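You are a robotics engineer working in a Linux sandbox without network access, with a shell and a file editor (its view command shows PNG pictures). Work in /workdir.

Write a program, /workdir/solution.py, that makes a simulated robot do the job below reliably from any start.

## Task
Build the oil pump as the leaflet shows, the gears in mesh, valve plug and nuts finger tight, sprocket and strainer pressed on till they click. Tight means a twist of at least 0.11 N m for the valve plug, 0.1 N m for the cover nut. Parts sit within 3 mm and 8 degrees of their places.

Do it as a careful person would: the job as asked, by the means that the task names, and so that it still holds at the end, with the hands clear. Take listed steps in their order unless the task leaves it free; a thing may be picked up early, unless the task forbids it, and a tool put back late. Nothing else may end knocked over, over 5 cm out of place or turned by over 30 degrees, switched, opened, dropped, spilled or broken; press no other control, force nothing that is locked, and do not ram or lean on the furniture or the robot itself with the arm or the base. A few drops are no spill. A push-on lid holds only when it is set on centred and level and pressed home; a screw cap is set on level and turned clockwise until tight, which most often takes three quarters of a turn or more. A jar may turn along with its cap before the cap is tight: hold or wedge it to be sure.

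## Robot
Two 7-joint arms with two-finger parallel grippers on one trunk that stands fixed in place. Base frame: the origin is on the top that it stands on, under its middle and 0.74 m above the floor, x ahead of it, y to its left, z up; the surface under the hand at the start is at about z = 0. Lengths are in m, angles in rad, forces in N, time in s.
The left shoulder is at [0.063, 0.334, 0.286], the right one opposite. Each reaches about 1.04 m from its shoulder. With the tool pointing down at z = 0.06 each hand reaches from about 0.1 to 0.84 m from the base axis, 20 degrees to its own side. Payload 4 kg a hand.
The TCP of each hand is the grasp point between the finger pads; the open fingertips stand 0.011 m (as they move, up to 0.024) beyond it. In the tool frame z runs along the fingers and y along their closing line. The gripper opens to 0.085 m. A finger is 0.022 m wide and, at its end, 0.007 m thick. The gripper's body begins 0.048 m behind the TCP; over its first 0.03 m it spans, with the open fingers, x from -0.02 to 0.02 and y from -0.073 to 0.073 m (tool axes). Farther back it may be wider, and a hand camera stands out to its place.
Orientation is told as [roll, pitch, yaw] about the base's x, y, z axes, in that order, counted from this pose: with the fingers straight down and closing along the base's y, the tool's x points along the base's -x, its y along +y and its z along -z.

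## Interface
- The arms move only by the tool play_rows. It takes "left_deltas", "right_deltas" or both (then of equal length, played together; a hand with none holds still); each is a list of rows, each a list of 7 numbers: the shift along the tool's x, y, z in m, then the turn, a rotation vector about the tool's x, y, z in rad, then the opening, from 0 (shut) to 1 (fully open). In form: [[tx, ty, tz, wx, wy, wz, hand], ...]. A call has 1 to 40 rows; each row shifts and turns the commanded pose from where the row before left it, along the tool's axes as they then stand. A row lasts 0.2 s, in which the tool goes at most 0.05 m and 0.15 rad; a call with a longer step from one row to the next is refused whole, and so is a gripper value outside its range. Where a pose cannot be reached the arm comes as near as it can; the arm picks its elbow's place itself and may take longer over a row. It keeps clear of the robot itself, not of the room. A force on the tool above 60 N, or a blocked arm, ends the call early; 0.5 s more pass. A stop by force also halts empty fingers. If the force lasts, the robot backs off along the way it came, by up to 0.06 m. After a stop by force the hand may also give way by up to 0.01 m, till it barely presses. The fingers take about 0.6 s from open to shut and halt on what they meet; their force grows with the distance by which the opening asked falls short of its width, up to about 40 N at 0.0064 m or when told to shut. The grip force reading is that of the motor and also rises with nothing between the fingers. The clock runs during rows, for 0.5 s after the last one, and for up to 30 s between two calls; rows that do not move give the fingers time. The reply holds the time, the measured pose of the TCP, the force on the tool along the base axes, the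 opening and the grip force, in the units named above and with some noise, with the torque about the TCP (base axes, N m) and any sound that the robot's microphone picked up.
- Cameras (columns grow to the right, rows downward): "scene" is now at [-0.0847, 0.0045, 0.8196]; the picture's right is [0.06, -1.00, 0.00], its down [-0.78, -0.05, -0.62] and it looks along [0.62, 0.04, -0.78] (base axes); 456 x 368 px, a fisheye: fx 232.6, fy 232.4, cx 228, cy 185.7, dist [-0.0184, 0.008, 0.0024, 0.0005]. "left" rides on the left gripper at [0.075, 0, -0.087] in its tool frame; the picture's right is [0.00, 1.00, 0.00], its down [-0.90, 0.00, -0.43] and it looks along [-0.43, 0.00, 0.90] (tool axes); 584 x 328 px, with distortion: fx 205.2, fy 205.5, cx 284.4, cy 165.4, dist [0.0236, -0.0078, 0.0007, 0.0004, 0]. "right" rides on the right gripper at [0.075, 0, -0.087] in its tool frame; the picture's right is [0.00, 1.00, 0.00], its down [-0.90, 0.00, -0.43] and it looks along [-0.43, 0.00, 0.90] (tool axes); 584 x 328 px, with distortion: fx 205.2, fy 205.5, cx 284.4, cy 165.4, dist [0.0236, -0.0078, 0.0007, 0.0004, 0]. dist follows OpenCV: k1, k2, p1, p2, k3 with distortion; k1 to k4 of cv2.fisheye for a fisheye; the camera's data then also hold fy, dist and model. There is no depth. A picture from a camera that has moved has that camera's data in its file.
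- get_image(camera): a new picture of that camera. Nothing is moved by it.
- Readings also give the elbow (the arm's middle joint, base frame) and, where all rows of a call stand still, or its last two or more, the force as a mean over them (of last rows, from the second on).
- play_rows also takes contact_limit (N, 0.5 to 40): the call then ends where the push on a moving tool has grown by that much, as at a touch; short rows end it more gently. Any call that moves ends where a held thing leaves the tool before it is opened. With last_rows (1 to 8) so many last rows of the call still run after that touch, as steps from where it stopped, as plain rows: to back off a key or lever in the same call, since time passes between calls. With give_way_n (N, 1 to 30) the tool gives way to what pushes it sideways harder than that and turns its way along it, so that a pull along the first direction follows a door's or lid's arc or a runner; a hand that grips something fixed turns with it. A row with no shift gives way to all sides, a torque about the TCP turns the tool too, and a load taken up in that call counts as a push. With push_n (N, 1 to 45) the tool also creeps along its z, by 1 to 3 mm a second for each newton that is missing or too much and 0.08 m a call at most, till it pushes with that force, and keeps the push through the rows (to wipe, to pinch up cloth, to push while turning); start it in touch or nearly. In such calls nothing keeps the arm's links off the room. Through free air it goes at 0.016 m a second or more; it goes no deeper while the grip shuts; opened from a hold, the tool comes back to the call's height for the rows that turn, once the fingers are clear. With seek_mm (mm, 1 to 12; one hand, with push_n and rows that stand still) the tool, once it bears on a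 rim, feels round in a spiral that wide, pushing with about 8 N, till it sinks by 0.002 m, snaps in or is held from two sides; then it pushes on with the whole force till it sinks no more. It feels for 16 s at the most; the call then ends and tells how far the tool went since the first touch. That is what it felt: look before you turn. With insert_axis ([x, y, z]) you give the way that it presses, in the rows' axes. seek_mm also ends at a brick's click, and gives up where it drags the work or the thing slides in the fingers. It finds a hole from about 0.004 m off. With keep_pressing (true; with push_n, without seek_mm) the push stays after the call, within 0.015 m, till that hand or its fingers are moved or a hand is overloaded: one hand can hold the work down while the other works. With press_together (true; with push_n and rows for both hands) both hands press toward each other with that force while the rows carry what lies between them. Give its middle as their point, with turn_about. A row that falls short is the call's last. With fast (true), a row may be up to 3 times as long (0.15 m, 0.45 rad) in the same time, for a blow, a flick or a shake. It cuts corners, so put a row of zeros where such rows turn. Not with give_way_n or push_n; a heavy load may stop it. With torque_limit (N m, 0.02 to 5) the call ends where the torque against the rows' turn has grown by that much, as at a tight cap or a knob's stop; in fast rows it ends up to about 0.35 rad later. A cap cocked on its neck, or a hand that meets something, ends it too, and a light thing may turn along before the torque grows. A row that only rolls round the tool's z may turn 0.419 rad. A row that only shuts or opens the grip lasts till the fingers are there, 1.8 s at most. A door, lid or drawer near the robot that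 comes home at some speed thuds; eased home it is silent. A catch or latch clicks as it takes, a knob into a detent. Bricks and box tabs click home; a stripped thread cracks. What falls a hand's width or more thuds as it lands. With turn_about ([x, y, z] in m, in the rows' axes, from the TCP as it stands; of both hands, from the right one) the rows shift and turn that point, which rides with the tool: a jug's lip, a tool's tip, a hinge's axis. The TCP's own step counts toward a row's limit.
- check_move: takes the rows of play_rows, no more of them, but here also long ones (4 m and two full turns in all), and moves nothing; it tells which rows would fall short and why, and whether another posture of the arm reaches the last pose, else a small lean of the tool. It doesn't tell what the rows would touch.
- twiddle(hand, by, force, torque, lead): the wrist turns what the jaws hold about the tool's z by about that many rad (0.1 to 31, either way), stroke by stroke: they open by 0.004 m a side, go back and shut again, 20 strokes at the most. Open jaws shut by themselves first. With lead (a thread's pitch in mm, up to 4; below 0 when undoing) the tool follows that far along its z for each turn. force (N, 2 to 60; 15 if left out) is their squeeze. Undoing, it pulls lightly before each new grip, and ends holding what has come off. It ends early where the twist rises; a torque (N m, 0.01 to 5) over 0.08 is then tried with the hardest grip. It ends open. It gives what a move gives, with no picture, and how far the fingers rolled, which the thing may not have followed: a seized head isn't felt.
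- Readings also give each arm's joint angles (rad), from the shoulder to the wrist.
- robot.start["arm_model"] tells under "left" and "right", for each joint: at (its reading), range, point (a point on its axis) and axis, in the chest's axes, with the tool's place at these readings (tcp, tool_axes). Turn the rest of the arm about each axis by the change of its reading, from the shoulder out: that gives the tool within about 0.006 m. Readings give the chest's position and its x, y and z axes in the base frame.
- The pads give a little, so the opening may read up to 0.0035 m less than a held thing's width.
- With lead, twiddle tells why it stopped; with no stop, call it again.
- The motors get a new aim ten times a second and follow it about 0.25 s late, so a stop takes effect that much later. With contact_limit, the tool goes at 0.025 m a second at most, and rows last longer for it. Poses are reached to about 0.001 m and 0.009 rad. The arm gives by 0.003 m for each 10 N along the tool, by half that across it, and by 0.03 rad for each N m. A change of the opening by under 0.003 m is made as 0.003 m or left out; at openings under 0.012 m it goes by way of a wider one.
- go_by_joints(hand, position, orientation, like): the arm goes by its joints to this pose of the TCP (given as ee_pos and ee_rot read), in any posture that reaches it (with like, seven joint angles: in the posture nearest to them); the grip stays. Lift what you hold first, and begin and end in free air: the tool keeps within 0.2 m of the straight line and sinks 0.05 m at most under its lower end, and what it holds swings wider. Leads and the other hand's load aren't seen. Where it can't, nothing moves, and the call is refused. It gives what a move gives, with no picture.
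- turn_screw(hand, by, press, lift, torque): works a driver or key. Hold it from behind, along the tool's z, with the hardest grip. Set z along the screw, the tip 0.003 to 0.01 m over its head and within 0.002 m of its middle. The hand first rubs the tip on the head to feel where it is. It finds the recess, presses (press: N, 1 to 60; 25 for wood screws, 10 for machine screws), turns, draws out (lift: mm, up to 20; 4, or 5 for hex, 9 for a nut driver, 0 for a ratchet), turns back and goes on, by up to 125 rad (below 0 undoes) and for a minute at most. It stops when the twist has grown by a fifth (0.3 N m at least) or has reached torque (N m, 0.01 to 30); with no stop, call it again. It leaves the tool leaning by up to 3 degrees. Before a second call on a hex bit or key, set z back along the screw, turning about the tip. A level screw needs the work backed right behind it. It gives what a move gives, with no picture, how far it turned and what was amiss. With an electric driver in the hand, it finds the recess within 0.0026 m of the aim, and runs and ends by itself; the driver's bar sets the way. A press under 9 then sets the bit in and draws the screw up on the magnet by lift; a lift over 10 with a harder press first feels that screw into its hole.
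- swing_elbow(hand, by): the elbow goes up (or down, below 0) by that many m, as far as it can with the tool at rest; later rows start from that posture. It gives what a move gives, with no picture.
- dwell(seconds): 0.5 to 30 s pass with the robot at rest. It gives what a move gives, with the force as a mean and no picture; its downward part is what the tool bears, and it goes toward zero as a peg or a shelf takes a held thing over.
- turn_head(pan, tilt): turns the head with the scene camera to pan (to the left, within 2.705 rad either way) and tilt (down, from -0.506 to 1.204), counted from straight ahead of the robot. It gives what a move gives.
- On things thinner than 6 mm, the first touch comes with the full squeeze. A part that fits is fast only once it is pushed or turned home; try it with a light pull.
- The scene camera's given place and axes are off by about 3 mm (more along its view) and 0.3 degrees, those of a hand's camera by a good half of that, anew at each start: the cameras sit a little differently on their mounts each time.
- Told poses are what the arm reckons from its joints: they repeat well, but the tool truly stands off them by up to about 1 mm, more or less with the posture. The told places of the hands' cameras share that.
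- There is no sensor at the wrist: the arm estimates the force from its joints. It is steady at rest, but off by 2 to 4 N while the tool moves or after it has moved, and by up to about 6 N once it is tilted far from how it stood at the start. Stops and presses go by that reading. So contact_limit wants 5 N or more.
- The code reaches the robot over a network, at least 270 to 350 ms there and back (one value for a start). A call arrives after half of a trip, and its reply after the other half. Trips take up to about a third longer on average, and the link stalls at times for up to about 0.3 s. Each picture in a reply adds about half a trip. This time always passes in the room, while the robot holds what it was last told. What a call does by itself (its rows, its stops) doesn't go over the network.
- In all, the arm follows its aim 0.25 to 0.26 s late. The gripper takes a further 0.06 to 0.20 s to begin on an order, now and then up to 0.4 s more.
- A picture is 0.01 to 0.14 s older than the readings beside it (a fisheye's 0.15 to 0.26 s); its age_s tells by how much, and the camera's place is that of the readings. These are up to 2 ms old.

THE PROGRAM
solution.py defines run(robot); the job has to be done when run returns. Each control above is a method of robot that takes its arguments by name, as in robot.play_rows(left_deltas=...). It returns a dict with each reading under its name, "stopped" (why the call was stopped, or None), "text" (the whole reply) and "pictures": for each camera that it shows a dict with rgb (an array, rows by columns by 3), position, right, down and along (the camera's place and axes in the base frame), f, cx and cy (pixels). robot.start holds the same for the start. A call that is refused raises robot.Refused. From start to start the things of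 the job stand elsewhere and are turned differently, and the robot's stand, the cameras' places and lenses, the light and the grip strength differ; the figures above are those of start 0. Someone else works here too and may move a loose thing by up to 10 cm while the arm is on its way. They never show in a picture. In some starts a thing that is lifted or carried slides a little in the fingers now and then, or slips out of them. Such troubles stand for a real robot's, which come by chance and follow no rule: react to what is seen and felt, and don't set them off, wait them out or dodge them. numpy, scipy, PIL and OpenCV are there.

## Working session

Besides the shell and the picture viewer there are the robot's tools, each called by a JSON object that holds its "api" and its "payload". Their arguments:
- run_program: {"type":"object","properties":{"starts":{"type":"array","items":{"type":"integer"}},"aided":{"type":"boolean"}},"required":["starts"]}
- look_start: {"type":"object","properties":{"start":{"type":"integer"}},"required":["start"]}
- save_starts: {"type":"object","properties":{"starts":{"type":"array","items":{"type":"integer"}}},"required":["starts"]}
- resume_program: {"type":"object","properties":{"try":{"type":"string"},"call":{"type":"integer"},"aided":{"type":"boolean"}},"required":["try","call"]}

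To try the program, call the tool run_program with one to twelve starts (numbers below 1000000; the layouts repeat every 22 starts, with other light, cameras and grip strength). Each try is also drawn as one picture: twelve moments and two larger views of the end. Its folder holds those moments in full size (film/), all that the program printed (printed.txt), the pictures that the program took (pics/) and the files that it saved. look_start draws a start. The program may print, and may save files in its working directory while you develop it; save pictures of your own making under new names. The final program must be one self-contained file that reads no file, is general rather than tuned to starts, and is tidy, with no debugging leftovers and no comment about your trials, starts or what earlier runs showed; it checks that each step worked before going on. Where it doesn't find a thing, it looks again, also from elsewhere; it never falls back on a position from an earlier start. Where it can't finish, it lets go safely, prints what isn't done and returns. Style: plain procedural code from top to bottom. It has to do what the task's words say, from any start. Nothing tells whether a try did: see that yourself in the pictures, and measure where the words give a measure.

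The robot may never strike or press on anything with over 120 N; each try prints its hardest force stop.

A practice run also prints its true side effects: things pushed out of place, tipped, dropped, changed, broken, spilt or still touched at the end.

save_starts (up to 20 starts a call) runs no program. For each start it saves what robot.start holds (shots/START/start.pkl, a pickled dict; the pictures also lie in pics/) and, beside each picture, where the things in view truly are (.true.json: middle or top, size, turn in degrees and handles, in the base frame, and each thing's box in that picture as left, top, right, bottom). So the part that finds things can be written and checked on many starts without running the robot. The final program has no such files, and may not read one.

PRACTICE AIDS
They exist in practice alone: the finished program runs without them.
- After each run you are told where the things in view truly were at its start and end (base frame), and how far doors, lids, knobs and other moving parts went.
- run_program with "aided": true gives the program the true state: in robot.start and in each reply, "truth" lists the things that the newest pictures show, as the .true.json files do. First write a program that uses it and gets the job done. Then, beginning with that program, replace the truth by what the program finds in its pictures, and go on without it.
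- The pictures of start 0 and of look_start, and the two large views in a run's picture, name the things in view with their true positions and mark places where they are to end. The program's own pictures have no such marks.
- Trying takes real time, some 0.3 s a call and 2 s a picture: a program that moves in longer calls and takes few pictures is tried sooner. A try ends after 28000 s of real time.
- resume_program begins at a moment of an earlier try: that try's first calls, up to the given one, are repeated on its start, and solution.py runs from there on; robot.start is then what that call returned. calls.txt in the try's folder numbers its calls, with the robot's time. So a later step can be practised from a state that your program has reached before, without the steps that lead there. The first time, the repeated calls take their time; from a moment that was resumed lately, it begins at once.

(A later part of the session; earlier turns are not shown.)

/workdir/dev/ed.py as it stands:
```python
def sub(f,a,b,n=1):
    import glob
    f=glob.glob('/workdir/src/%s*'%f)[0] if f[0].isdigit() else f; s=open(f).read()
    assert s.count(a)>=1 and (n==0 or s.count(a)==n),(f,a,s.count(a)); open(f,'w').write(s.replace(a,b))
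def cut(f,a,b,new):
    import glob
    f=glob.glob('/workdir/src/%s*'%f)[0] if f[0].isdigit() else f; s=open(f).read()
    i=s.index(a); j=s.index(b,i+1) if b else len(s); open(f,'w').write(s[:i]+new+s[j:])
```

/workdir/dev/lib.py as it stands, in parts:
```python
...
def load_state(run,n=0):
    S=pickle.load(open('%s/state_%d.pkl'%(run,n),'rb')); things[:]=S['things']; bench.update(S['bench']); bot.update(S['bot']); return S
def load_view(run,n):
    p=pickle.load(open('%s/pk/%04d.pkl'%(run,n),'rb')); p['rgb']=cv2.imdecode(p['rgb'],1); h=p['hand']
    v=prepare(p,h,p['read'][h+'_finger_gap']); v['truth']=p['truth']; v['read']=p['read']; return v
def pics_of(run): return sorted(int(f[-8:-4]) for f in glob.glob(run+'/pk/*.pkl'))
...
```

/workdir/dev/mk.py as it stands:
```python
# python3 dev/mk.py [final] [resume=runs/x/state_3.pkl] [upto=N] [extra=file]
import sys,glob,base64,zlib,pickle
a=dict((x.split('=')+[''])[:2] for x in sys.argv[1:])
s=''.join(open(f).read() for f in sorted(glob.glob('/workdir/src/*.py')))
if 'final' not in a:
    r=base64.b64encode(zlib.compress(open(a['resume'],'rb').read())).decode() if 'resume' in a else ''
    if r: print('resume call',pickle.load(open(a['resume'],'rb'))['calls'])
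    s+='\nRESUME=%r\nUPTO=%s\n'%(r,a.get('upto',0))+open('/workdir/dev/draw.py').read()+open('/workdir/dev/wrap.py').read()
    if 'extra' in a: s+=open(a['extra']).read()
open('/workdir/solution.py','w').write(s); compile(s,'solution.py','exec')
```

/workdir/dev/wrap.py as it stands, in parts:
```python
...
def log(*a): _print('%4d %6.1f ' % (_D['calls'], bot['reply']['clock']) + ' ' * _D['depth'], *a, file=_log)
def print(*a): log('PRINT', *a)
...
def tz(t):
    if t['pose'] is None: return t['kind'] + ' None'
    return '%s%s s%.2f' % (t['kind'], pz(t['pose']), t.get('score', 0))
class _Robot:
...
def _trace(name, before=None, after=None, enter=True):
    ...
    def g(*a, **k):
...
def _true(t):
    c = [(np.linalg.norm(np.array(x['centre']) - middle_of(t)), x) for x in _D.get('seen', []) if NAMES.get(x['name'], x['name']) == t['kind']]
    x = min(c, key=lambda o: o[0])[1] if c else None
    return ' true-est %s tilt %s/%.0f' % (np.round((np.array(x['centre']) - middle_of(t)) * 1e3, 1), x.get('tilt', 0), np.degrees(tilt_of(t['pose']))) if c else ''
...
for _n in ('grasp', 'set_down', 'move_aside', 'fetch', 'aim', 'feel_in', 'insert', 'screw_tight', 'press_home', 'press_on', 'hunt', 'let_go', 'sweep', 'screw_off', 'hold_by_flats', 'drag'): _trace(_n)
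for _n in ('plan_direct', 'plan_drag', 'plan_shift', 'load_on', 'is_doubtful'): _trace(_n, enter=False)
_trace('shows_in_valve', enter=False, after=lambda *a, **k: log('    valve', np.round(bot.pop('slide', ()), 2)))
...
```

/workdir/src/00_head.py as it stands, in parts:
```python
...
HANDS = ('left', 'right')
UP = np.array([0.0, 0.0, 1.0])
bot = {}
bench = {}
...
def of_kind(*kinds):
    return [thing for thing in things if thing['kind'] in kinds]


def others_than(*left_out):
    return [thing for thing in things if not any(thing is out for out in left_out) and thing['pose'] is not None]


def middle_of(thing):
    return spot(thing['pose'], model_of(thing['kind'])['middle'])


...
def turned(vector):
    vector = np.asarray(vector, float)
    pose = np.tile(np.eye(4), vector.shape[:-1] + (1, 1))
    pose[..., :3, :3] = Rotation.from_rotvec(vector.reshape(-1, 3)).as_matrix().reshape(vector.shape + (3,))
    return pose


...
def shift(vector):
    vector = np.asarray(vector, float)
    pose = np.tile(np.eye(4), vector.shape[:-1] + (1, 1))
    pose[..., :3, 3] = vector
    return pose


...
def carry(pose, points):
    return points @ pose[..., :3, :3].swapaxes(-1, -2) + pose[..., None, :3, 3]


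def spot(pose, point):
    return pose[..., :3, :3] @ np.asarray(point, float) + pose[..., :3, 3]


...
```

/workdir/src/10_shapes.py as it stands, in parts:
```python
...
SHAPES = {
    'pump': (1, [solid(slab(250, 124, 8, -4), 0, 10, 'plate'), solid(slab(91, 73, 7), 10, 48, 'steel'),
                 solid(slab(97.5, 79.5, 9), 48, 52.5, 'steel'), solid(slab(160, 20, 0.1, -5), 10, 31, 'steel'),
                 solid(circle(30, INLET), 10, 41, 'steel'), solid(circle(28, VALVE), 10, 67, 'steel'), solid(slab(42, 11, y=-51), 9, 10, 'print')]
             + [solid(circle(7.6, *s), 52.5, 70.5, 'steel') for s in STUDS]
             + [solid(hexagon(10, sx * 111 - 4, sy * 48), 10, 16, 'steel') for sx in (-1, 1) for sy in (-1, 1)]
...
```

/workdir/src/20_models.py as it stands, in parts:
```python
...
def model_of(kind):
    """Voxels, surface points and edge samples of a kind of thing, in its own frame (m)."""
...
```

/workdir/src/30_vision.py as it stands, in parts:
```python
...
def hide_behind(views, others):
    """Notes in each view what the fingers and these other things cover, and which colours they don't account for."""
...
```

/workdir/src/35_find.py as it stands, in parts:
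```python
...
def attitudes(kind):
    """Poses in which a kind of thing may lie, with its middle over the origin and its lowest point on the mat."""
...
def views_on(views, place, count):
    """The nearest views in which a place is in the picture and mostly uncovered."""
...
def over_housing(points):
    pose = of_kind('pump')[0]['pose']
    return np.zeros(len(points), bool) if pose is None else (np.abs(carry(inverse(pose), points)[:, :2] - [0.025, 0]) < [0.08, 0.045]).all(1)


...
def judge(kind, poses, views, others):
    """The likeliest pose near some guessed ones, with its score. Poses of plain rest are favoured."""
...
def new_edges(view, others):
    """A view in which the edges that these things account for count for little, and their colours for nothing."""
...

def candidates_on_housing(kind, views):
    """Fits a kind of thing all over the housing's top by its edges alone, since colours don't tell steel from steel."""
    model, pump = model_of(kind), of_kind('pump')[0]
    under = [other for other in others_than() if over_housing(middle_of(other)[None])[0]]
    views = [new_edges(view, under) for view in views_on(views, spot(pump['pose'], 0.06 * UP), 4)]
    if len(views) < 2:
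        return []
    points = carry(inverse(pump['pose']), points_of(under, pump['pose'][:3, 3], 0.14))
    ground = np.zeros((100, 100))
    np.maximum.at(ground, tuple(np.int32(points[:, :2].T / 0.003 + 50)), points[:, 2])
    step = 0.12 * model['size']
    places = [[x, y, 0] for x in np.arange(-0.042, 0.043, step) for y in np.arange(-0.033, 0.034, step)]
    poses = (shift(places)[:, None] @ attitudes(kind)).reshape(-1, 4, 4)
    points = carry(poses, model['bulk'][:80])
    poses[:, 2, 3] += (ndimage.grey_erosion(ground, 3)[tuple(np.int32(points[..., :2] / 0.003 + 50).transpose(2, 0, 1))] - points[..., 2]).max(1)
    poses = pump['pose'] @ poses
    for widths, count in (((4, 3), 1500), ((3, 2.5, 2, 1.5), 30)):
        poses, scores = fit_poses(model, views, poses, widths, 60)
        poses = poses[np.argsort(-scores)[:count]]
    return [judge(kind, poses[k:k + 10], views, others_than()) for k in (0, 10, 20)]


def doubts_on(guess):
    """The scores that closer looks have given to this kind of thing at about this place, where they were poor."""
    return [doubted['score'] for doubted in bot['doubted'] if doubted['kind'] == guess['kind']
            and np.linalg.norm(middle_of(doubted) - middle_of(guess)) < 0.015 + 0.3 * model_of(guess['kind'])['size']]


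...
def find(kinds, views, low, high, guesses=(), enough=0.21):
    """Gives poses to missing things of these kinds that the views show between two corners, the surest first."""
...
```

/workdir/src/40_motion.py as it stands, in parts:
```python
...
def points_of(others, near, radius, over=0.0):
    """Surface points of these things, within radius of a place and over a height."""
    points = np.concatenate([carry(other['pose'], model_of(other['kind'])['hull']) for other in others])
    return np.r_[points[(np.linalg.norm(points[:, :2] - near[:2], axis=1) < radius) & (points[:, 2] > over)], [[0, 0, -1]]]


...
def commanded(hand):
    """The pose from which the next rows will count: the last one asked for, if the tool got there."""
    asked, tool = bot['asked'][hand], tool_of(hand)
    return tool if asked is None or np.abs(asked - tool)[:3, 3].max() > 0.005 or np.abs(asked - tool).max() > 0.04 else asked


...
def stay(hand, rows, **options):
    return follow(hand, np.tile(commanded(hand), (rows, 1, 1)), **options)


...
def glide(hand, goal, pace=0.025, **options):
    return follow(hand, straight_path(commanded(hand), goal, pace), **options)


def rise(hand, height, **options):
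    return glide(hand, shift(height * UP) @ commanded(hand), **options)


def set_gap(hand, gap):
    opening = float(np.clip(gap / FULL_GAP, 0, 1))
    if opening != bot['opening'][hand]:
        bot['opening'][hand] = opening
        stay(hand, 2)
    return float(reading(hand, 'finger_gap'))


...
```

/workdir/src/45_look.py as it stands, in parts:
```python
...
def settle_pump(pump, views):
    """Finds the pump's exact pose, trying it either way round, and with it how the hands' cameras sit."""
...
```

View /workdir/dev/v.png

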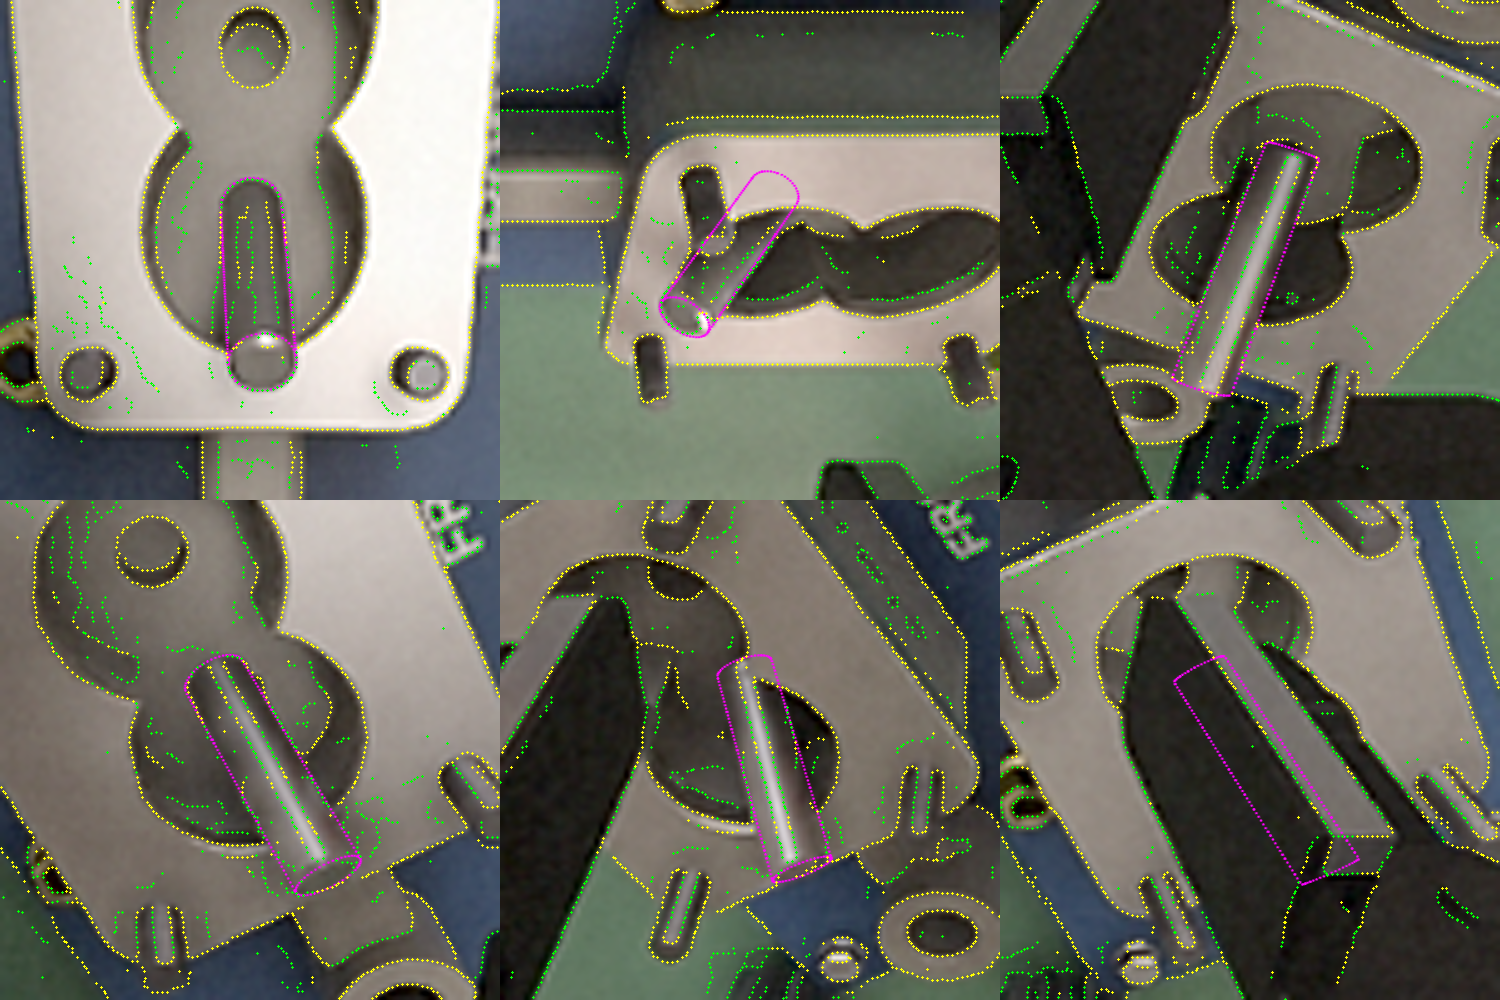

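```bash
cd /workdir && cat > dev/t25.py <<'EOF'
exec(open('/workdir/dev/lib.py').read())
run='/workdir/runs/027_start116'
S=load_state(run); P=of_kind('pump')[0]; bot['mount']={h:np.zeros(6) for h in HANDS}
for t in things:
    if t['kind'] not in ('column','leaflet','pump'): t['pose']=None
V=[load_view(run,n) for n in pics_of(run)[1:] if n<=S['calls']]
settle_pump(P,V); find(SHAPES,V,bench['low'],bench['high'])
sp=of_kind('spindle')[0]
T=shift([0.286,-0.139,0.047])@turned([-np.radians(38),0,0])@shift([0,0,-0.0224])
_f=fit_poses
ends=np.array([[0,0,0],[0,0,0.045]])
def err(p): return np.minimum(np.linalg.norm(carry(p,ends)-carry(T,ends),axis=-1).max(-1),np.linalg.norm(carry(p,ends[::-1])-carry(T,ends),axis=-1).max(-1))*1e3
def fit_poses(m,v,p,w,c,*a):
    r=_f(m,v,p,w,c,*a)
    if len(p)>25:
        e=err(r[0]); o=np.argsort(-r[1]); print(len(p),w,'before',np.sort(err(p))[:3].round(1),'after',np.sort(e)[:3].round(1),'ranks of <5mm',np.flatnonzero(e[o]<5)[:8],r[1][o][e[o]<5][:1],'top',r[1][o[:3]],e[o[:5]].round())
    return r
for nums in ([66,69,71],[66,69],[139,141,143],[66,139,71]):
    sp['pose']=None
    W=[load_view(run,n) for n in nums]
    hide_behind(W,others_than())
    t=time.time();G=candidates_on_housing('spindle',W)
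    print(nums,[(round(g['score'],2),err(g['pose']).round(1)) for g in G],'%.1fs'%(time.time()-t))
EOF
python3 dev/t25.py
```

```text
9408 (4, 3) before [7.1 8.3 8.9] after [5.4 6.4 7. ] ranks of <5mm [] [] top [0.5316 0.5068 0.4929] [16. 14. 27. 15.  7.]
1500 (3, 2.5, 2, 1.5) before [5.4 6.4 7. ] after [4.9 6.3 7.6] ranks of <5mm [8] [0.4049] top [0.4691 0.4686 0.4587] [16. 19. 15. 15. 14.]
[66, 69, 71] [(np.float64(0.39), np.float64(16.8)), (np.float64(0.33), np.float64(12.5)), (np.float64(0.29), np.float64(13.6))] 1.5s
9408 (4, 3) before [7.1 8.3 8.9] after [3.5 4.4 6.9] ranks of <5mm [0 3] [0.5365] top [0.5365 0.4975 0.4949] [ 4. 29.  7.  4. 22.]
1500 (3, 2.5, 2, 1.5) before [3.5 4.4 6.9] after [1.6 1.6 6.4] ranks of <5mm [0 1] [0.557] top [0.557  0.5399 0.4823] [ 2.  2. 26. 15. 12.]
[66, 69] [(np.float64(0.51), np.float64(1.8)), (np.float64(0.33), np.float64(12.1)), (np.float64(0.34), np.float64(3.5))] 1.0s
9408 (4, 3) before [7.1 8.3 8.9] after [6.1 6.1 7.4] ranks of <5mm [] [] top [0.5065 0.506  0.5052] [77. 10. 18. 11. 25.]
1500 (3, 2.5, 2, 1.5) before [6.1 6.1 7.4] after [5.6 5.6 6.1] ranks of <5mm [] [] top [0.4333 0.4193 0.4085] [15. 17. 30. 26. 12.]
[139, 141, 143] [(np.float64(0.3), np.float64(79.6)), (np.float64(0.29), np.float64(14.7)), (np.float64(0.27), np.float64(7.6))] 1.0s
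9408 (4, 3) before [7.1 8.3 8.9] after [5.1 5.5 7.8] ranks of <5mm [] [] top [0.5101 0.4929 0.4911] [16. 11.  6. 17. 21.]
1500 (3, 2.5, 2, 1.5) before [5.1 5.5 7.8] after [5.2 8.3 8.4] ranks of <5mm [] [] top [0.5026 0.4673 0.4377] [16. 21. 38. 12. 12.]
[66, 139, 71] [(np.float64(0.4), np.float64(2.7)), (np.float64(0.32), np.float64(9.4)), (np.float64(0.28), np.float64(14.8))] 1.5s
```

```bash
cd /workdir && python3 - <<'EOF'
exec(open('/workdir/dev/ed.py').read())
cut('35','def candidates_on_housing(','def doubts_on(','''def depth_in(ground, kind, poses):
    """How deep a thing in these poses reaches into a relief of the pump."""
    points = carry(poses, model_of(kind)['bulk'][:80])
    cells = np.int32((points - of_kind('pump')[0]['pose'][:3, 3]) / 0.003 + 50).clip(0, 99)
    return (ground[cells[..., 0], cells[..., 1]] - points[..., 2]).max(1)


def candidates_on_housing(kind, views):
    """Fits a kind of thing all over the housing's top by its edges alone, since colours don't tell steel from steel.
    The best fits are shaken and fitted again, round after round."""
    model, pump, chance = model_of(kind), of_kind('pump')[0]['pose'], np.random.default_rng(0)
    under = [other for other in others_than() if over_housing(middle_of(other)[None])[0]]
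    views = [new_edges(view, under) for view in views_on(views, spot(pump, 0.06 * UP), 4)]
    if len(views) < 2:
        return []
    points, ground = points_of(under, pump[:3, 3], 0.14), np.zeros((100, 100))
    np.maximum.at(ground, tuple(np.int32((points - pump[:3, 3])[:, :2].T / 0.003 + 50)), points[:, 2])
    ground, step = ndimage.grey_erosion(ground, 2), 0.12 * model['size']
    places = [[x, y, 0] for x in np.arange(-0.042, 0.043, step) for y in np.arange(-0.033, 0.034, step)]
    poses = (pump @ shift(places)[:, None] @ attitudes(kind)).reshape(-1, 4, 4)
    poses[:, 2, 3] += depth_in(ground, kind, poses)
    for width, count in ((3, 400), (2.5, 200), (2, 100), (1.5, 50), (1.5, 30)):
        poses, scores = fit_poses(model, views, poses, (width + 1, width + 0.5, width), 90)
        best = poses[np.argsort(-scores * np.interp(np.abs(depth_in(ground, kind, poses)), (0.004, 0.015), (1, 0.5)))[:count]]
        middles, shakes = spot(best, model['middle']), chance.normal(size=(2, 12, count, 3)) * np.linspace(0, 1, 12)[:, None, None]
        poses = (shift(middles + 0.004 * shakes[0]) @ turned(0.01 / model['size'] * shakes[1]) @ shift(-middles) @ best).reshape(-1, 4, 4)
    return [judge(kind, best[k:k + 10], views, others_than()) for k in (0, 10, 20)]


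''')
EOF
python3 dev/t25.py | cut -c1-220
```

```text
Traceback (most recent call last):
  File "/workdir/dev/t25.py", line 22, in <module>
    t=time.time();G=candidates_on_housing('spindle',W)
                    ~~~~~~~~~~~~~~~~~~~~~^^^^^^^^^^^^^
  File "/workdir/src/35_find.py", line 226, in candidates_on_housing
    np.maximum.at(ground, tuple(np.int32((points - pump[:3, 3])[:, :2].T / 0.003 + 50)), points[:, 2])
    ~~~~~~~~~~~~~^^^^^^^^^^^^^^^^^^^^^^^^^^^^^^^^^^^^^^^^^^^^^^^^^^^^^^^^^^^^^^^^^^^^^^^^^^^^^^^^^^^^^
IndexError: index 103 is out of bounds for axis 1 with size 100
```

```bash
cd /workdir && python3 - <<'EOF'
exec(open('/workdir/dev/ed.py').read())
sub('35',"""tuple(np.int32((points - pump[:3, 3])[:, :2].T / 0.003 + 50)), points[:, 2])""","""relief_cells(points), points[:, 2])""")
sub('35',"""    cells = np.int32((points - of_kind('pump')[0]['pose'][:3, 3]) / 0.003 + 50).clip(0, 99)
    return (ground[cells[..., 0], cells[..., 1]] - points[..., 2]).max(1)""","""    return (ground[relief_cells(points)] - points[..., 2]).max(1)""")
sub('35',"""def depth_in(""","""def relief_cells(points):
    cells = np.int32((points - of_kind('pump')[0]['pose'][:3, 3]) / 0.003 + 50).clip(0, 99)
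    return cells[..., 0], cells[..., 1]


def depth_in(""")
EOF
python3 dev/t25.py | cut -c1-220
```

```text
9408 (4, 3.5, 3) before [6.3 7.8 8.9] after [4.7 7.3 7.6] ranks of <5mm [3] [0.5027] top [0.6047 0.5381 0.5109] [18. 14. 14.  5.  7.]
4800 (3.5, 3.0, 2.5) before [3.  3.8 4. ] after [1.4 1.5 1.7] ranks of <5mm [0 1 3 5 6 7 8 9] [0.6245] top [0.6245 0.6147 0.605 ] [ 1.  2. 21.  1. 19.]
2400 (3, 2.5, 2) before [1.  1.2 1.4] after [1.3 1.3 1.3] ranks of <5mm [0 1 2 3 4 6 7 8] [0.6089] top [0.6089 0.6031 0.5992] [2. 2. 1. 2. 2.]
1200 (2.5, 2.0, 1.5) before [1.3 1.3 1.3] after [1.4 1.4 1.4] ranks of <5mm [0 1 2 3 4 5 6 7] [0.5644] top [0.5644 0.5604 0.5599] [2. 2. 2. 1. 1.]
600 (2.5, 2.0, 1.5) before [1.2 1.2 1.3] after [1.3 1.4 1.4] ranks of <5mm [0 1 2 3 4 5 6 7] [0.5776] top [0.5776 0.5672 0.5628] [2. 2. 2. 2. 2.]
[66, 69, 71] [(np.float64(0.46), np.float64(1.9)), (np.float64(0.46), np.float64(1.9)), (np.float64(0.46), np.float64(1.9))] 4.3s
9408 (4, 3.5, 3) before [6.3 7.8 8.9] after [1.5 2.3 4. ] ranks of <5mm [0 1 3] [0.6781] top [0.6781 0.6231 0.5211] [ 1.  2. 24.  4. 16.]
4800 (3.5, 3.0, 2.5) before [1.5 2.  2. ] after [1.2 1.4 1.5] ranks of <5mm [0 1 2 3 4 5 6 7] [0.6666] top [0.6666 0.6537 0.6531] [2. 2. 2. 2. 2.]
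2400 (3, 2.5, 2) before [1.1 1.1 1.2] after [1.3 1.4 1.4] ranks of <5mm [0 1 2 3 4 5 6 7] [0.6564] top [0.6564 0.6548 0.6542] [2. 2. 2. 2. 2.]
1200 (2.5, 2.0, 1.5) before [1.1 1.1 1.1] after [1.3 1.3 1.3] ranks of <5mm [0 1 2 3 4 5 6 7] [0.6234] top [0.6234 0.6218 0.6218] [1. 2. 2. 2. 2.]
600 (2.5, 2.0, 1.5) before [0.9 1.1 1.3] after [1.4 1.4 1.4] ranks of <5mm [0 1 2 3 4 5 6 7] [0.6123] top [0.6123 0.6044 0.6038] [1. 2. 2. 2. 2.]
[66, 69] [(np.float64(0.51), np.float64(1.7)), (np.float64(0.51), np.float64(1.8)), (np.float64(0.51), np.float64(1.7))] 2.7s
9408 (4, 3.5, 3) before [6.3 7.8 8.9] after [5.9 6.  6.3] ranks of <5mm [] [] top [0.5254 0.496  0.496 ] [25. 13.  8. 18.  9.]
4800 (3.5, 3.0, 2.5) before [2.6 3.6 3.6] after [2.4 3.3 3.3] ranks of <5mm [ 21  62  80 110 112 119 130 137] [0.4699] top [0.5109 0.5062 0.505 ] [ 8. 20.  8.  5. 26.]
2400 (3, 2.5, 2) before [2.  2.  2.1] after [1.3 1.9 1.9] ranks of <5mm [ 71  94  99 108 113 128 149 161] [0.4659] top [0.5038 0.4913 0.4896] [11.  8.  8.  8.  8.]
1200 (2.5, 2.0, 1.5) before [2.1 3.  3.1] after [2.  2.1 2.1] ranks of <5mm [455 472 488 492 493 504 531 553] [0.4087] top [0.5016 0.4785 0.4746] [15. 16.  9. 16. 15.]
600 (2.5, 2.0, 1.5) before [4.6 5.  5. ] after [2.3 2.5 2.5] ranks of <5mm [234 239 308 364 383 408 413 458] [0.4094] top [0.4904 0.4899 0.4773] [15. 16. 16. 16. 16.]
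[139, 141, 143] [(np.float64(0.35), np.float64(8.5)), (np.float64(0.36), np.float64(8.5)), (np.float64(0.36), np.float64(8.5))] 2.9s
9408 (4, 3.5, 3) before [6.3 7.8 8.9] after [4.7 5.6 7.3] ranks of <5mm [2] [0.5026] top [0.5795 0.5659 0.5026] [16. 40.  5.  6. 31.]
4800 (3.5, 3.0, 2.5) before [1.4 3.5 4. ] after [1.8 1.8 1.9] ranks of <5mm [ 0  1  2  4  8 14 17 27] [0.59] top [0.59   0.5779 0.573 ] [ 2.  2.  2. 18.  2.]
2400 (3, 2.5, 2) before [1.7 1.8 1.8] after [1.6 1.7 1.7] ranks of <5mm [0 1 2 3 4 5 6 7] [0.5878] top [0.5878 0.5797 0.5778] [2. 2. 2. 2. 2.]
1200 (2.5, 2.0, 1.5) before [1.3 1.4 1.6] after [1.7 1.7 1.7] ranks of <5mm [0 1 2 3 4 5 6 7] [0.5527] top [0.5527 0.5435 0.5413] [2. 2. 2. 2. 2.]
600 (2.5, 2.0, 1.5) before [1.3 1.3 1.4] after [1.6 1.7 1.7] ranks of <5mm [0 1 2 3 4 5 6 7] [0.5442] top [0.5442 0.5378 0.5349] [2. 2. 2. 2. 2.]
[66, 139, 71] [(np.float64(0.45), np.float64(2.5)), (np.float64(0.45), np.float64(2.4)), (np.float64(0.45), np.float64(2.5))] 4.0s
```

```bash
cd /workdir && python3 - <<'EOF'
exec(open('/workdir/dev/ed.py').read())
sub('35',"""    return [judge(kind, best[k:k + 10], views, others_than()) for k in (0, 10, 20)]""","""    return [judge(kind, best, views, others_than())]""")
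sub('35',"(1.5, 50), (1.5, 30)):","(1.5, 50), (1.5, 10)):")
sub('/workdir/dev/wrap.py',"for _n in ('plan_direct',","_trace('candidates_on_housing', enter=False, after=lambda r, b, *a, **k: [log('    on housing', tz(g), _true(g)) for g in r])\nfor _n in ('plan_direct',")
EOF
cat > dev/x_drop.py <<'EOF'

_aim = aim; _drops = dict(DROPS); _rng = None
def aim(hand, seats, entry, stop):
    global _rng
    thing = bot['held'][hand]
    if _rng is None: _rng = np.random.default_rng(int(bot['mat'].sum() * 1000))
    seat = _aim(hand, seats, entry, stop)
    if _drops.get(thing['kind'], 0) > 0:
        _drops[thing['kind']] -= 1
        off = np.r_[_rng.normal(0, 0.008, 2) * _rng.choice([0.2, 1, 1.5]), _rng.uniform(0.005, 0.05)]
        log('INJECT drop', thing['kind'], off)
        rise(hand, off[2] + 0.01); glide(hand, shift(off * [1, 1, 0]) @ commanded(hand))
        bot['held'][hand] = None; set_gap(hand, thing['width'] + 0.006); stay(hand, 3); rise(hand, 0.02); bot['held'][hand] = thing
        set_gap(hand, 0)
    return seat
EOF
(echo "DROPS={'spindle':2,'idler gear':2,'drive gear':2}"; cat dev/x_drop.py) > /tmp/x.py; python3 dev/mk.py upto=3 extra=/tmp/x.py
```

```text
(no output)
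```

{"api": "run_program", "payload": {"starts": [116,117,118,119], "aided": true}}

```text
start 116: the program ran to its end; ended at 751 s after 312 calls; force stops 0; side effects: none; picture: runs/028_start116/film.png
truly, at the start (base frame, m): idler gear middle [0.364, -0.034, 0.017], turned -13.0 degrees; drive gear middle [0.247, -0.018, 0.037], turned -125.0 degrees; relief spring middle [0.397, -0.263, 0.012], turned 68.0 degrees; red gasket middle [0.37, 0.076, 0.017], turned -94.0 degrees; pump cover middle [0.412, -0.492, 0.011], turned -63.0 degrees; cover nut middle [0.337, -0.123, 0.015], turned 82.0 degrees; cover nut middle [0.455, -0.362, 0.005], turned -19.0 degrees; cover nut middle [0.319, -0.439, 0.008], turned 88.0 degrees; pickup strainer middle [0.176, 0.217, 0.016], turned 168.0 degrees; leaflet middle [0.606, -0.141, 0.133], turned -93.0 degrees; cover rest middle [0.379, -0.377, 0.008], turned -90.0 degrees; valve block middle [0.272, -0.437, 0.012], turned -91.0 degrees; gasket rest middle [0.37, 0.076, 0.008], turned -94.0 degrees
truly, at the end (base frame, m): idler spindle middle [0.283, -0.166, 0.034], turned -168.0 degrees; idler gear middle [0.364, -0.034, 0.017], turned -13.0 degrees; drive gear middle [0.247, -0.018, 0.037], turned -125.0 degrees; red gasket middle [0.37, 0.076, 0.017], turned -94.0 degrees; pump cover middle [0.412, -0.492, 0.011], turned -63.0 degrees; valve plug middle [0.185, -0.249, 0.011], turned -102.0 degrees; cover nut middle [0.144, -0.051, 0.005], turned 120.0 degrees; pickup strainer middle [0.176, 0.217, 0.016], turned 168.0 degrees
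clock 751 cpu 207 calls 312 placed 0 setbacks 3 Stopped: the spindle can't be brought into a grip that reaches the pump. Not done: spindle, idler gear, drive gear, piston, spring, plug, gasket, cover, nut, nut, nut, nut, sprocket, strainer.

start 117: the program ran to its end; ended at 1792 s after 867 calls; force stops 0; side effects: none; picture: runs/028_start117/film.png
truly, at the start (base frame, m): idler gear middle [0.253, 0.312, 0.012], turned -152.0 degrees; drive gear middle [0.099, 0.134, 0.037], turned -133.0 degrees; relief piston middle [0.354, -0.4, 0.012], turned 50.0 degrees; relief spring middle [0.246, -0.22, 0.022], turned 0.0 degrees; red gasket middle [0.34, 0.122, 0.017], turned -105.0 degrees; pump cover middle [0.32, -0.202, 0.02], turned -103.0 degrees; valve plug middle [0.439, -0.412, 0.011], turned 149.0 degrees; cover nut middle [0.309, -0.489, 0.005], turned -162.0 degrees; cover nut middle [0.421, -0.176, 0.005], turned -67.0 degrees; drive sprocket middle [0.214, -0.413, 0.022], turned -2.0 degrees; pickup strainer middle [0.377, -0.026, 0.016], turned 49.0 degrees; leaflet middle [0.557, -0.05, 0.133], turned -93.0 degrees; gasket rest middle [0.34, 0.122, 0.008], turned -105.0 degrees; cover rest middle [0.329, -0.327, 0.008], turned -90.0 degrees
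truly, at the end (base frame, m): idler spindle middle [0.237, -0.128, 0.039], turned 75.0 degrees; idler gear middle [0.238, -0.128, 0.04], turned 64.0 degrees; drive gear middle [0.238, -0.096, 0.054], turned -1.0 degrees; red gasket middle [0.34, 0.122, 0.017], turned -105.0 degrees; pump cover middle [0.32, -0.202, 0.02], turned -103.0 degrees; valve plug middle [0.439, -0.412, 0.011], turned 149.0 degrees; cover nut middle [0.125, 0.037, 0.005], turned -96.0 degrees; cover nut middle [0.138, -0.065, 0.005], turned 59.0 degrees; drive sprocket middle [0.214, -0.413, 0.022], turned -2.0 degrees; pickup strainer middle [0.377, -0.026, 0.016], turned 49.0 degrees
clock 1792 cpu 287 calls 867 placed 3 setbacks 9 Stopped: upto. Not done: piston, spring, plug, gasket, cover, nut, nut, nut, nut, sprocket, strainer.

start 118: the program ran to its end; ended at 4695 s after 2159 calls; force stops 0; side effects: none; picture: runs/028_start118/film.png
truly, at the start (base frame, m): idler spindle middle [0.392, -0.188, 0.023], turned 55.0 degrees; idler gear middle [0.196, -0.184, 0.012], turned -149.0 degrees; drive gear middle [0.281, -0.028, 0.03], turned 138.0 degrees; relief piston middle [0.478, -0.372, 0.012], turned -179.0 degrees; red gasket middle [0.396, 0.081, 0.017], turned -82.0 degrees; pump cover middle [0.394, -0.073, 0.011], turned -95.0 degrees; valve plug middle [0.397, -0.462, 0.011], turned 52.0 degrees; cover nut middle [0.297, -0.28, 0.015], turned 69.0 degrees; cover nut middle [0.425, -0.54, 0.005], turned 142.0 degrees; drive sprocket middle [0.377, -0.331, 0.01], turned -44.0 degrees; pickup strainer middle [0.181, 0.191, 0.016], turned -88.0 degrees; leaflet middle [0.61, -0.138, 0.133], turned -91.0 degrees; gasket rest middle [0.396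, 0.081, 0.008], turned -82.0 degrees; cover rest middle [0.394, -0.394, 0.008], turned -85.0 degrees; valve block middle [0.262, -0.427, 0.012], turned -90.0 degrees; gear block middle [0.257, 0.106, 0.008], turned -90.0 degrees
truly, at the end (base frame, m): idler spindle middle [0.287, -0.178, 0.039], turned 40.0 degrees; idler gear middle [0.287, -0.178, 0.04], turned 96.0 degrees; drive gear middle [0.287, -0.147, 0.054], turned -79.0 degrees; relief spring middle [0.204, -0.086, 0.012], turned 160.0 degrees; red gasket middle [0.396, 0.081, 0.017], turned -82.0 degrees; pump cover middle [0.4, 0.265, 0.011], turned -20.0 degrees; valve plug middle [0.397, -0.462, 0.011], turned 52.0 degrees; cover nut middle [0.113, -0.141, 0.005], turned -3.0 degrees; cover nut middle [0.297, -0.28, 0.015], turned 69.0 degrees; cover nut middle [0.126, -0.274, 0.005], turned 160.0 degrees; drive sprocket middle [0.377, -0.331, 0.01], turned -44.0 degrees; pickup strainer middle [0.181, 0.191, 0.016], turned -88.0 degrees
clock 4695 cpu 680 calls 2159 placed 3 setbacks 17 Stopped: upto. Not done: piston, spring, plug, gasket, cover, nut, nut, nut, nut, sprocket, strainer.

start 119: the program ran to its end; ended at 2337 s after 1082 calls; force stops 0; side effects: none; picture: runs/028_start119/film.png
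truly, at the start (base frame, m): idler spindle middle [0.321, -0.298, 0.023], turned 141.0 degrees; idler gear middle [0.2, -0.067, 0.012], turned -94.0 degrees; drive gear middle [0.076, 0.067, 0.037], turned -122.0 degrees; relief piston middle [0.469, -0.469, 0.012], turned -101.0 degrees; relief spring middle [0.463, -0.203, 0.012], turned -130.0 degrees; red gasket middle [0.386, 0.053, 0.017], turned -93.0 degrees; pump cover middle [0.365, -0.072, 0.02], turned -177.0 degrees; cover nut middle [0.423, -0.151, 0.005], turned -136.0 degrees; cover nut middle [0.365, -0.447, 0.005], turned 165.0 degrees; cover nut middle [0.45, -0.29, 0.005], turned 160.0 degrees; cover nut middle [0.393, -0.25, 0.005], turned 71.0 degrees; drive sprocket middle [0.306, -0.494, 0.02], turned 17.0 degrees; pickup strainer middle [0.416, 0.218, 0.016], turned -177.0 degrees; leaflet middle [0.611, -0.13, 0.133], turned -88.0 degrees; gasket rest middle [0.386, 0.053, 0.008], turned -93.0 degrees; valve block middle [0.262, -0.427, 0.012], turned -90.0 degrees
truly, at the end (base frame, m): drive gear middle [0.287, -0.147, 0.054], turned -102.0 degrees; red gasket middle [0.386, 0.053, 0.017], turned -93.0 degrees; pump cover middle [0.365, -0.072, 0.02], turned -177.0 degrees; drive sprocket middle [0.306, -0.494, 0.02], turned 17.0 degrees; pickup strainer middle [0.416, 0.218, 0.016], turned -177.0 degrees
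clock 2336 cpu 374 calls 1082 placed 3 setbacks 7 Stopped: upto. Not done: piston, spring, plug, gasket, cover, nut, nut, nut, nut, sprocket, strainer.
```

```bash
cd /workdir && grep -E "INJECT|PRINT|on housing|> hunt|< hunt|plan_|> drag|> move_aside|near spindle|is_doubtful.*True" runs/028_start116/log.txt | cut -c1-190 | head -80
```

```text
  43  110.3    < plan_direct spindle(148.6 -11.1 -0.5 t0.0 y22.7) s0.60 <24> = plan[left c1.11 w11.8 gap25.8 (0.0 0.0 60.9 t180.0 y-249.2)] [0.6s]
  49  155.0        near spindle(148.3 -11.5 -0.5 t0.0 y28.2) s0.71  true-est [ 0.7 -0.5  1.1] tilt 0/0
  49  155.0    < plan_direct spindle(148.3 -11.5 -0.5 t0.0 y28.2) s0.71 <24> = plan[left c1.20 w11.8 gap25.8 (0.0 0.0 60.9 t180.0 y23.9)] [0.7s]
  64  187.9    INJECT drop spindle [0.0079 0.0111 0.0125]
  70  197.0  PRINT Trying again: the spindle slipped out of the fingers.
  70  197.0    > hunt spindle
  77  210.9          on housing spindle(278.6 -130.5 33.5 t85.4 y-52.8) s0.33  true-est [ 0.5 -4.  -1.3] tilt 90/85
  77  210.9         near spindle(278.6 -130.5 33.5 t85.4 y-52.8) s0.33  true-est [ 0.5 -4.  -1.3] tilt 90/85
  83  224.7          on housing spindle(299.2 -173.9 35.4 t88.0 y-92.7) s0.40  true-est [-0.3 -0.7 -2.1] tilt 90/88
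  83  224.7         near spindle(299.2 -173.9 35.4 t88.0 y-92.7) s0.40  true-est [-0.3 -0.7 -2.1] tilt 90/88
  83  224.7    < hunt = None [9.3s]
  83  224.7    < plan_direct spindle(299.2 -173.9 35.4 t88.0 y-92.7) s0.40 <24> = None [0.4s]
  89  237.6         on housing spindle(298.2 -174.6 35.6 t89.6 y124.8) s0.39  true-est [ 0.5 -0.1 -1.8] tilt 90/90
  89  237.6        near spindle(298.2 -174.6 35.6 t89.6 y124.8) s0.39  true-est [ 0.5 -0.1 -1.8] tilt 90/90
  89  237.6    < plan_direct spindle(298.2 -174.6 35.6 t89.6 y124.8) s0.39 <24> = None [0.4s]
  89  237.6    > move_aside spindle(298.2 -174.6 35.6 t89.6 y124.8) s0.39 <3>
  89  237.6     < plan_shift spindle(298.2 -174.6 35.6 t89.6 y124.8) s0.39 = None [4.0s]
  89  237.6     < plan_shift spindle(298.2 -174.6 35.6 t89.6 y124.8) s0.39 nut(336.2 -123.0 9.8 t0.0 y17.9) s0.68 = None [4.1s]
  89  237.6     < plan_drag spindle(298.2 -174.6 35.6 t89.6 y124.8) s0.39 = {} [0.9s]
  89  237.6     > drag spindle(298.2 -174.6 35.6 t89.6 y124.8) s0.39 {}
  96  267.1    < plan_direct spindle(298.2 -196.6 35.6 t89.6 y124.8) s0.39 <24> = None [0.4s]
 103  276.7         on housing spindle(296.0 -191.9 33.0 t89.9 y-166.6) s0.31  true-est [-0.4 -0.8  1. ] tilt 90/90
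 103  276.7        near spindle(297.1 -192.9 35.3 t89.6 y122.8) s0.32  true-est [ 0.   0.9 -1.4] tilt 90/90
 129  324.1         on housing spindle(296.2 -191.3 35.2 t89.5 y51.1) s0.38  true-est [-1.2 -1.6 -1.4] tilt 90/90
 129  324.1    < is_doubtful spindle(296.2 -191.3 35.2 t89.5 y51.1) s0.38 = True [7.2s]
 129  324.1    < plan_direct spindle(296.2 -191.3 35.2 t89.5 y51.1) s0.38 <24> = None [0.4s]
 135  339.6         on housing spindle(300.3 -191.9 35.9 t88.3 y173.4) s0.35  true-est [-3.7 -0.4 -2.5] tilt 90/88
 135  339.6        near spindle(330.2 -173.0 12.0 t85.6 y47.6) s0.43  true-est [-43.7 -21.3  20.3] tilt 90/86
 135  339.6  PRINT Trying again: the spindle isn't where it was.
 135  339.6    < plan_direct spindle(330.2 -173.0 12.0 t85.6 y47.6) s0.43 <24> = None [0.2s]
 142  355.1         on housing spindle(277.0 -152.0 32.0 t87.7 y100.4) s0.45  true-est [-0.3 -0.2  1.1] tilt 90/88
 142  355.1        near spindle(277.0 -152.0 32.0 t87.7 y100.4) s0.45  true-est [-0.3 -0.2  1.1] tilt 90/88
 142  355.1  PRINT Trying again: the spindle isn't where it was.
 142  355.1    < plan_direct spindle(277.0 -152.0 32.0 t87.7 y100.4) s0.45 <24> = None [0.4s]
 149  371.0         on housing spindle(281.0 -149.7 34.4 t89.6 y-97.2) s0.31  true-est [-2.6 -1.6 -0.5] tilt 90/90
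 149  371.0        near spindle(281.0 -149.7 34.4 t89.6 y-97.2) s0.31  true-est [-2.6 -1.6 -0.5] tilt 90/90
 149  371.0    < plan_direct spindle(281.0 -149.7 34.4 t89.6 y-97.2) s0.31 <24> = None [0.4s]
 149  371.0    > move_aside spindle(281.0 -149.7 34.4 t89.6 y-97.2) s0.31 <3>
 149  371.0     < plan_shift spindle(281.0 -149.7 34.4 t89.6 y-97.2) s0.31 = None [3.9s]
 149  371.0     < plan_drag spindle(281.0 -149.7 34.4 t89.6 y-97.2) s0.31 = {} [0.9s]
 149  371.0     > drag spindle(281.0 -149.7 34.4 t89.6 y-97.2) s0.31 {}
 157  397.4    < plan_direct spindle(275.3 -128.5 34.4 t89.6 y-97.2) s0.31 <24> = None [0.4s]
 165  408.5         on housing spindle(289.1 -178.6 29.2 t87.6 y-150.1) s0.36  true-est [-2.9 -1.2  3.9] tilt 90/88
 165  408.5        near spindle(289.1 -178.6 29.2 t87.6 y-150.1) s0.36  true-est [-2.9 -1.2  3.9] tilt 90/88
 165  408.5    < plan_direct spindle(289.1 -178.6 29.2 t87.6 y-150.1) s0.36 <24> = None [0.4s]
 165  408.5    > move_aside spindle(289.1 -178.6 29.2 t87.6 y-150.1) s0.36 <3>
 165  408.5     < plan_shift spindle(289.1 -178.6 29.2 t87.6 y-150.1) s0.36 = None [3.7s]
 165  408.5     < plan_shift spindle(289.1 -178.6 29.2 t87.6 y-150.1) s0.36 nut(337.5 -122.7 9.9 t0.0 y23.5) s0.69 = None [3.5s]
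 165  408.5     < plan_drag spindle(289.1 -178.6 29.2 t87.6 y-150.1) s0.36 = None [0.9s]
 165  408.5     > move_aside nut(337.5 -122.7 9.9 t0.0 y23.5) s0.69
 175  436.1          near spindle(289.1 -178.6 29.2 t87.6 y-150.1) s0.36  true-est [-2.9 -1.2  3.9] tilt 90/88
 175  436.1      < plan_shift nut(337.4 -122.9 10.2 t0.0 y25.9) s0.62 = plan[right c1.91 w13.0 gap27.0 (7.5 0.0 28.9 t180.0 y-180.0)] [1.9s]
 192  470.9    < plan_direct spindle(289.1 -178.6 29.2 t87.6 y-150.1) s0.36 <24> = None [0.4s]
 200  483.4         on housing spindle(278.5 -130.4 33.8 t89.7 y-104.0) s0.38  true-est [-3.2 -6.   0.1] tilt 90/90
 200  483.4        near spindle(278.5 -130.4 33.8 t89.7 y-104.0) s0.38  true-est [-3.2 -6.   0.1] tilt 90/90
 200  483.4    < plan_direct spindle(278.5 -130.4 33.8 t89.7 y-104.0) s0.38 <24> = None [0.4s]
 200  483.4    > move_aside spindle(278.5 -130.4 33.8 t89.7 y-104.0) s0.38 <3>
 200  483.4     < plan_shift spindle(278.5 -130.4 33.8 t89.7 y-104.0) s0.38 = None [3.3s]
 200  483.4     < plan_drag spindle(278.5 -130.4 33.8 t89.7 y-104.0) s0.38 = {} [1.0s]
 200  483.4     > drag spindle(278.5 -130.4 33.8 t89.7 y-104.0) s0.38 {}
 208  511.0    < plan_direct spindle(278.5 -152.4 33.8 t89.7 y-104.0) s0.38 <24> = None [0.4s]
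 216  521.7         on housing spindle(287.5 -195.1 36.2 t87.8 y87.4) s0.36  true-est [-3.5 -0.2 -3.1] tilt 90/88
 216  521.7        near spindle(287.5 -195.1 36.2 t87.8 y87.4) s0.36  true-est [-3.5 -0.2 -3.1] tilt 90/88
 216  521.7    < plan_direct spindle(287.5 -195.1 36.2 t87.8 y87.4) s0.36 <24> = None [0.4s]
 216  521.7    > move_aside spindle(287.5 -195.1 36.2 t87.8 y87.4) s0.36 <3>
 216  521.7     < plan_shift spindle(287.5 -195.1 36.2 t87.8 y87.4) s0.36 = None [3.9s]
 216  521.7     < plan_drag spindle(287.5 -195.1 36.2 t87.8 y87.4) s0.36 = {} [1.0s]
 216  521.7     > drag spindle(287.5 -195.1 36.2 t87.8 y87.4) s0.36 {}
 222  543.0    < plan_direct spindle(293.2 -173.8 36.2 t87.8 y87.4) s0.36 <24> = None [0.4s]
 230  553.5         on housing spindle(283.0 -132.0 35.8 t89.9 y-60.9) s0.38  true-est [ 0.9 -1.7 -1.8] tilt 90/90
 230  553.5        near spindle(283.0 -132.0 35.8 t89.9 y-60.9) s0.38  true-est [ 0.9 -1.7 -1.8] tilt 90/90
 230  553.5    < plan_direct spindle(283.0 -132.0 35.8 t89.9 y-60.9) s0.38 <24> = None [0.4s]
 230  553.5    > move_aside spindle(283.0 -132.0 35.8 t89.9 y-60.9) s0.38 <3>
 230  553.5     < plan_shift spindle(283.0 -132.0 35.8 t89.9 y-60.9) s0.38 = None [4.4s]
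 230  553.5     < plan_drag spindle(283.0 -132.0 35.8 t89.9 y-60.9) s0.38 = {} [0.9s]
 230  553.5     > drag spindle(283.0 -132.0 35.8 t89.9 y-60.9) s0.38 {}
 237  575.9    < plan_direct spindle(288.7 -153.3 35.8 t89.9 y-60.9) s0.38 <24> = None [0.4s]
 245  586.7         on housing spindle(287.6 -150.6 35.0 t89.9 y-72.1) s0.50  true-est [ 1.3  0.  -1. ] tilt 90/90
 245  586.7        near spindle(287.6 -150.6 35.0 t89.9 y-72.1) s0.50  true-est [ 1.3  0.  -1. ] tilt 90/90
 245  586.7    < plan_direct spindle(287.6 -150.6 35.0 t89.9 y-72.1) s0.50 <24> = None [0.5s]
```

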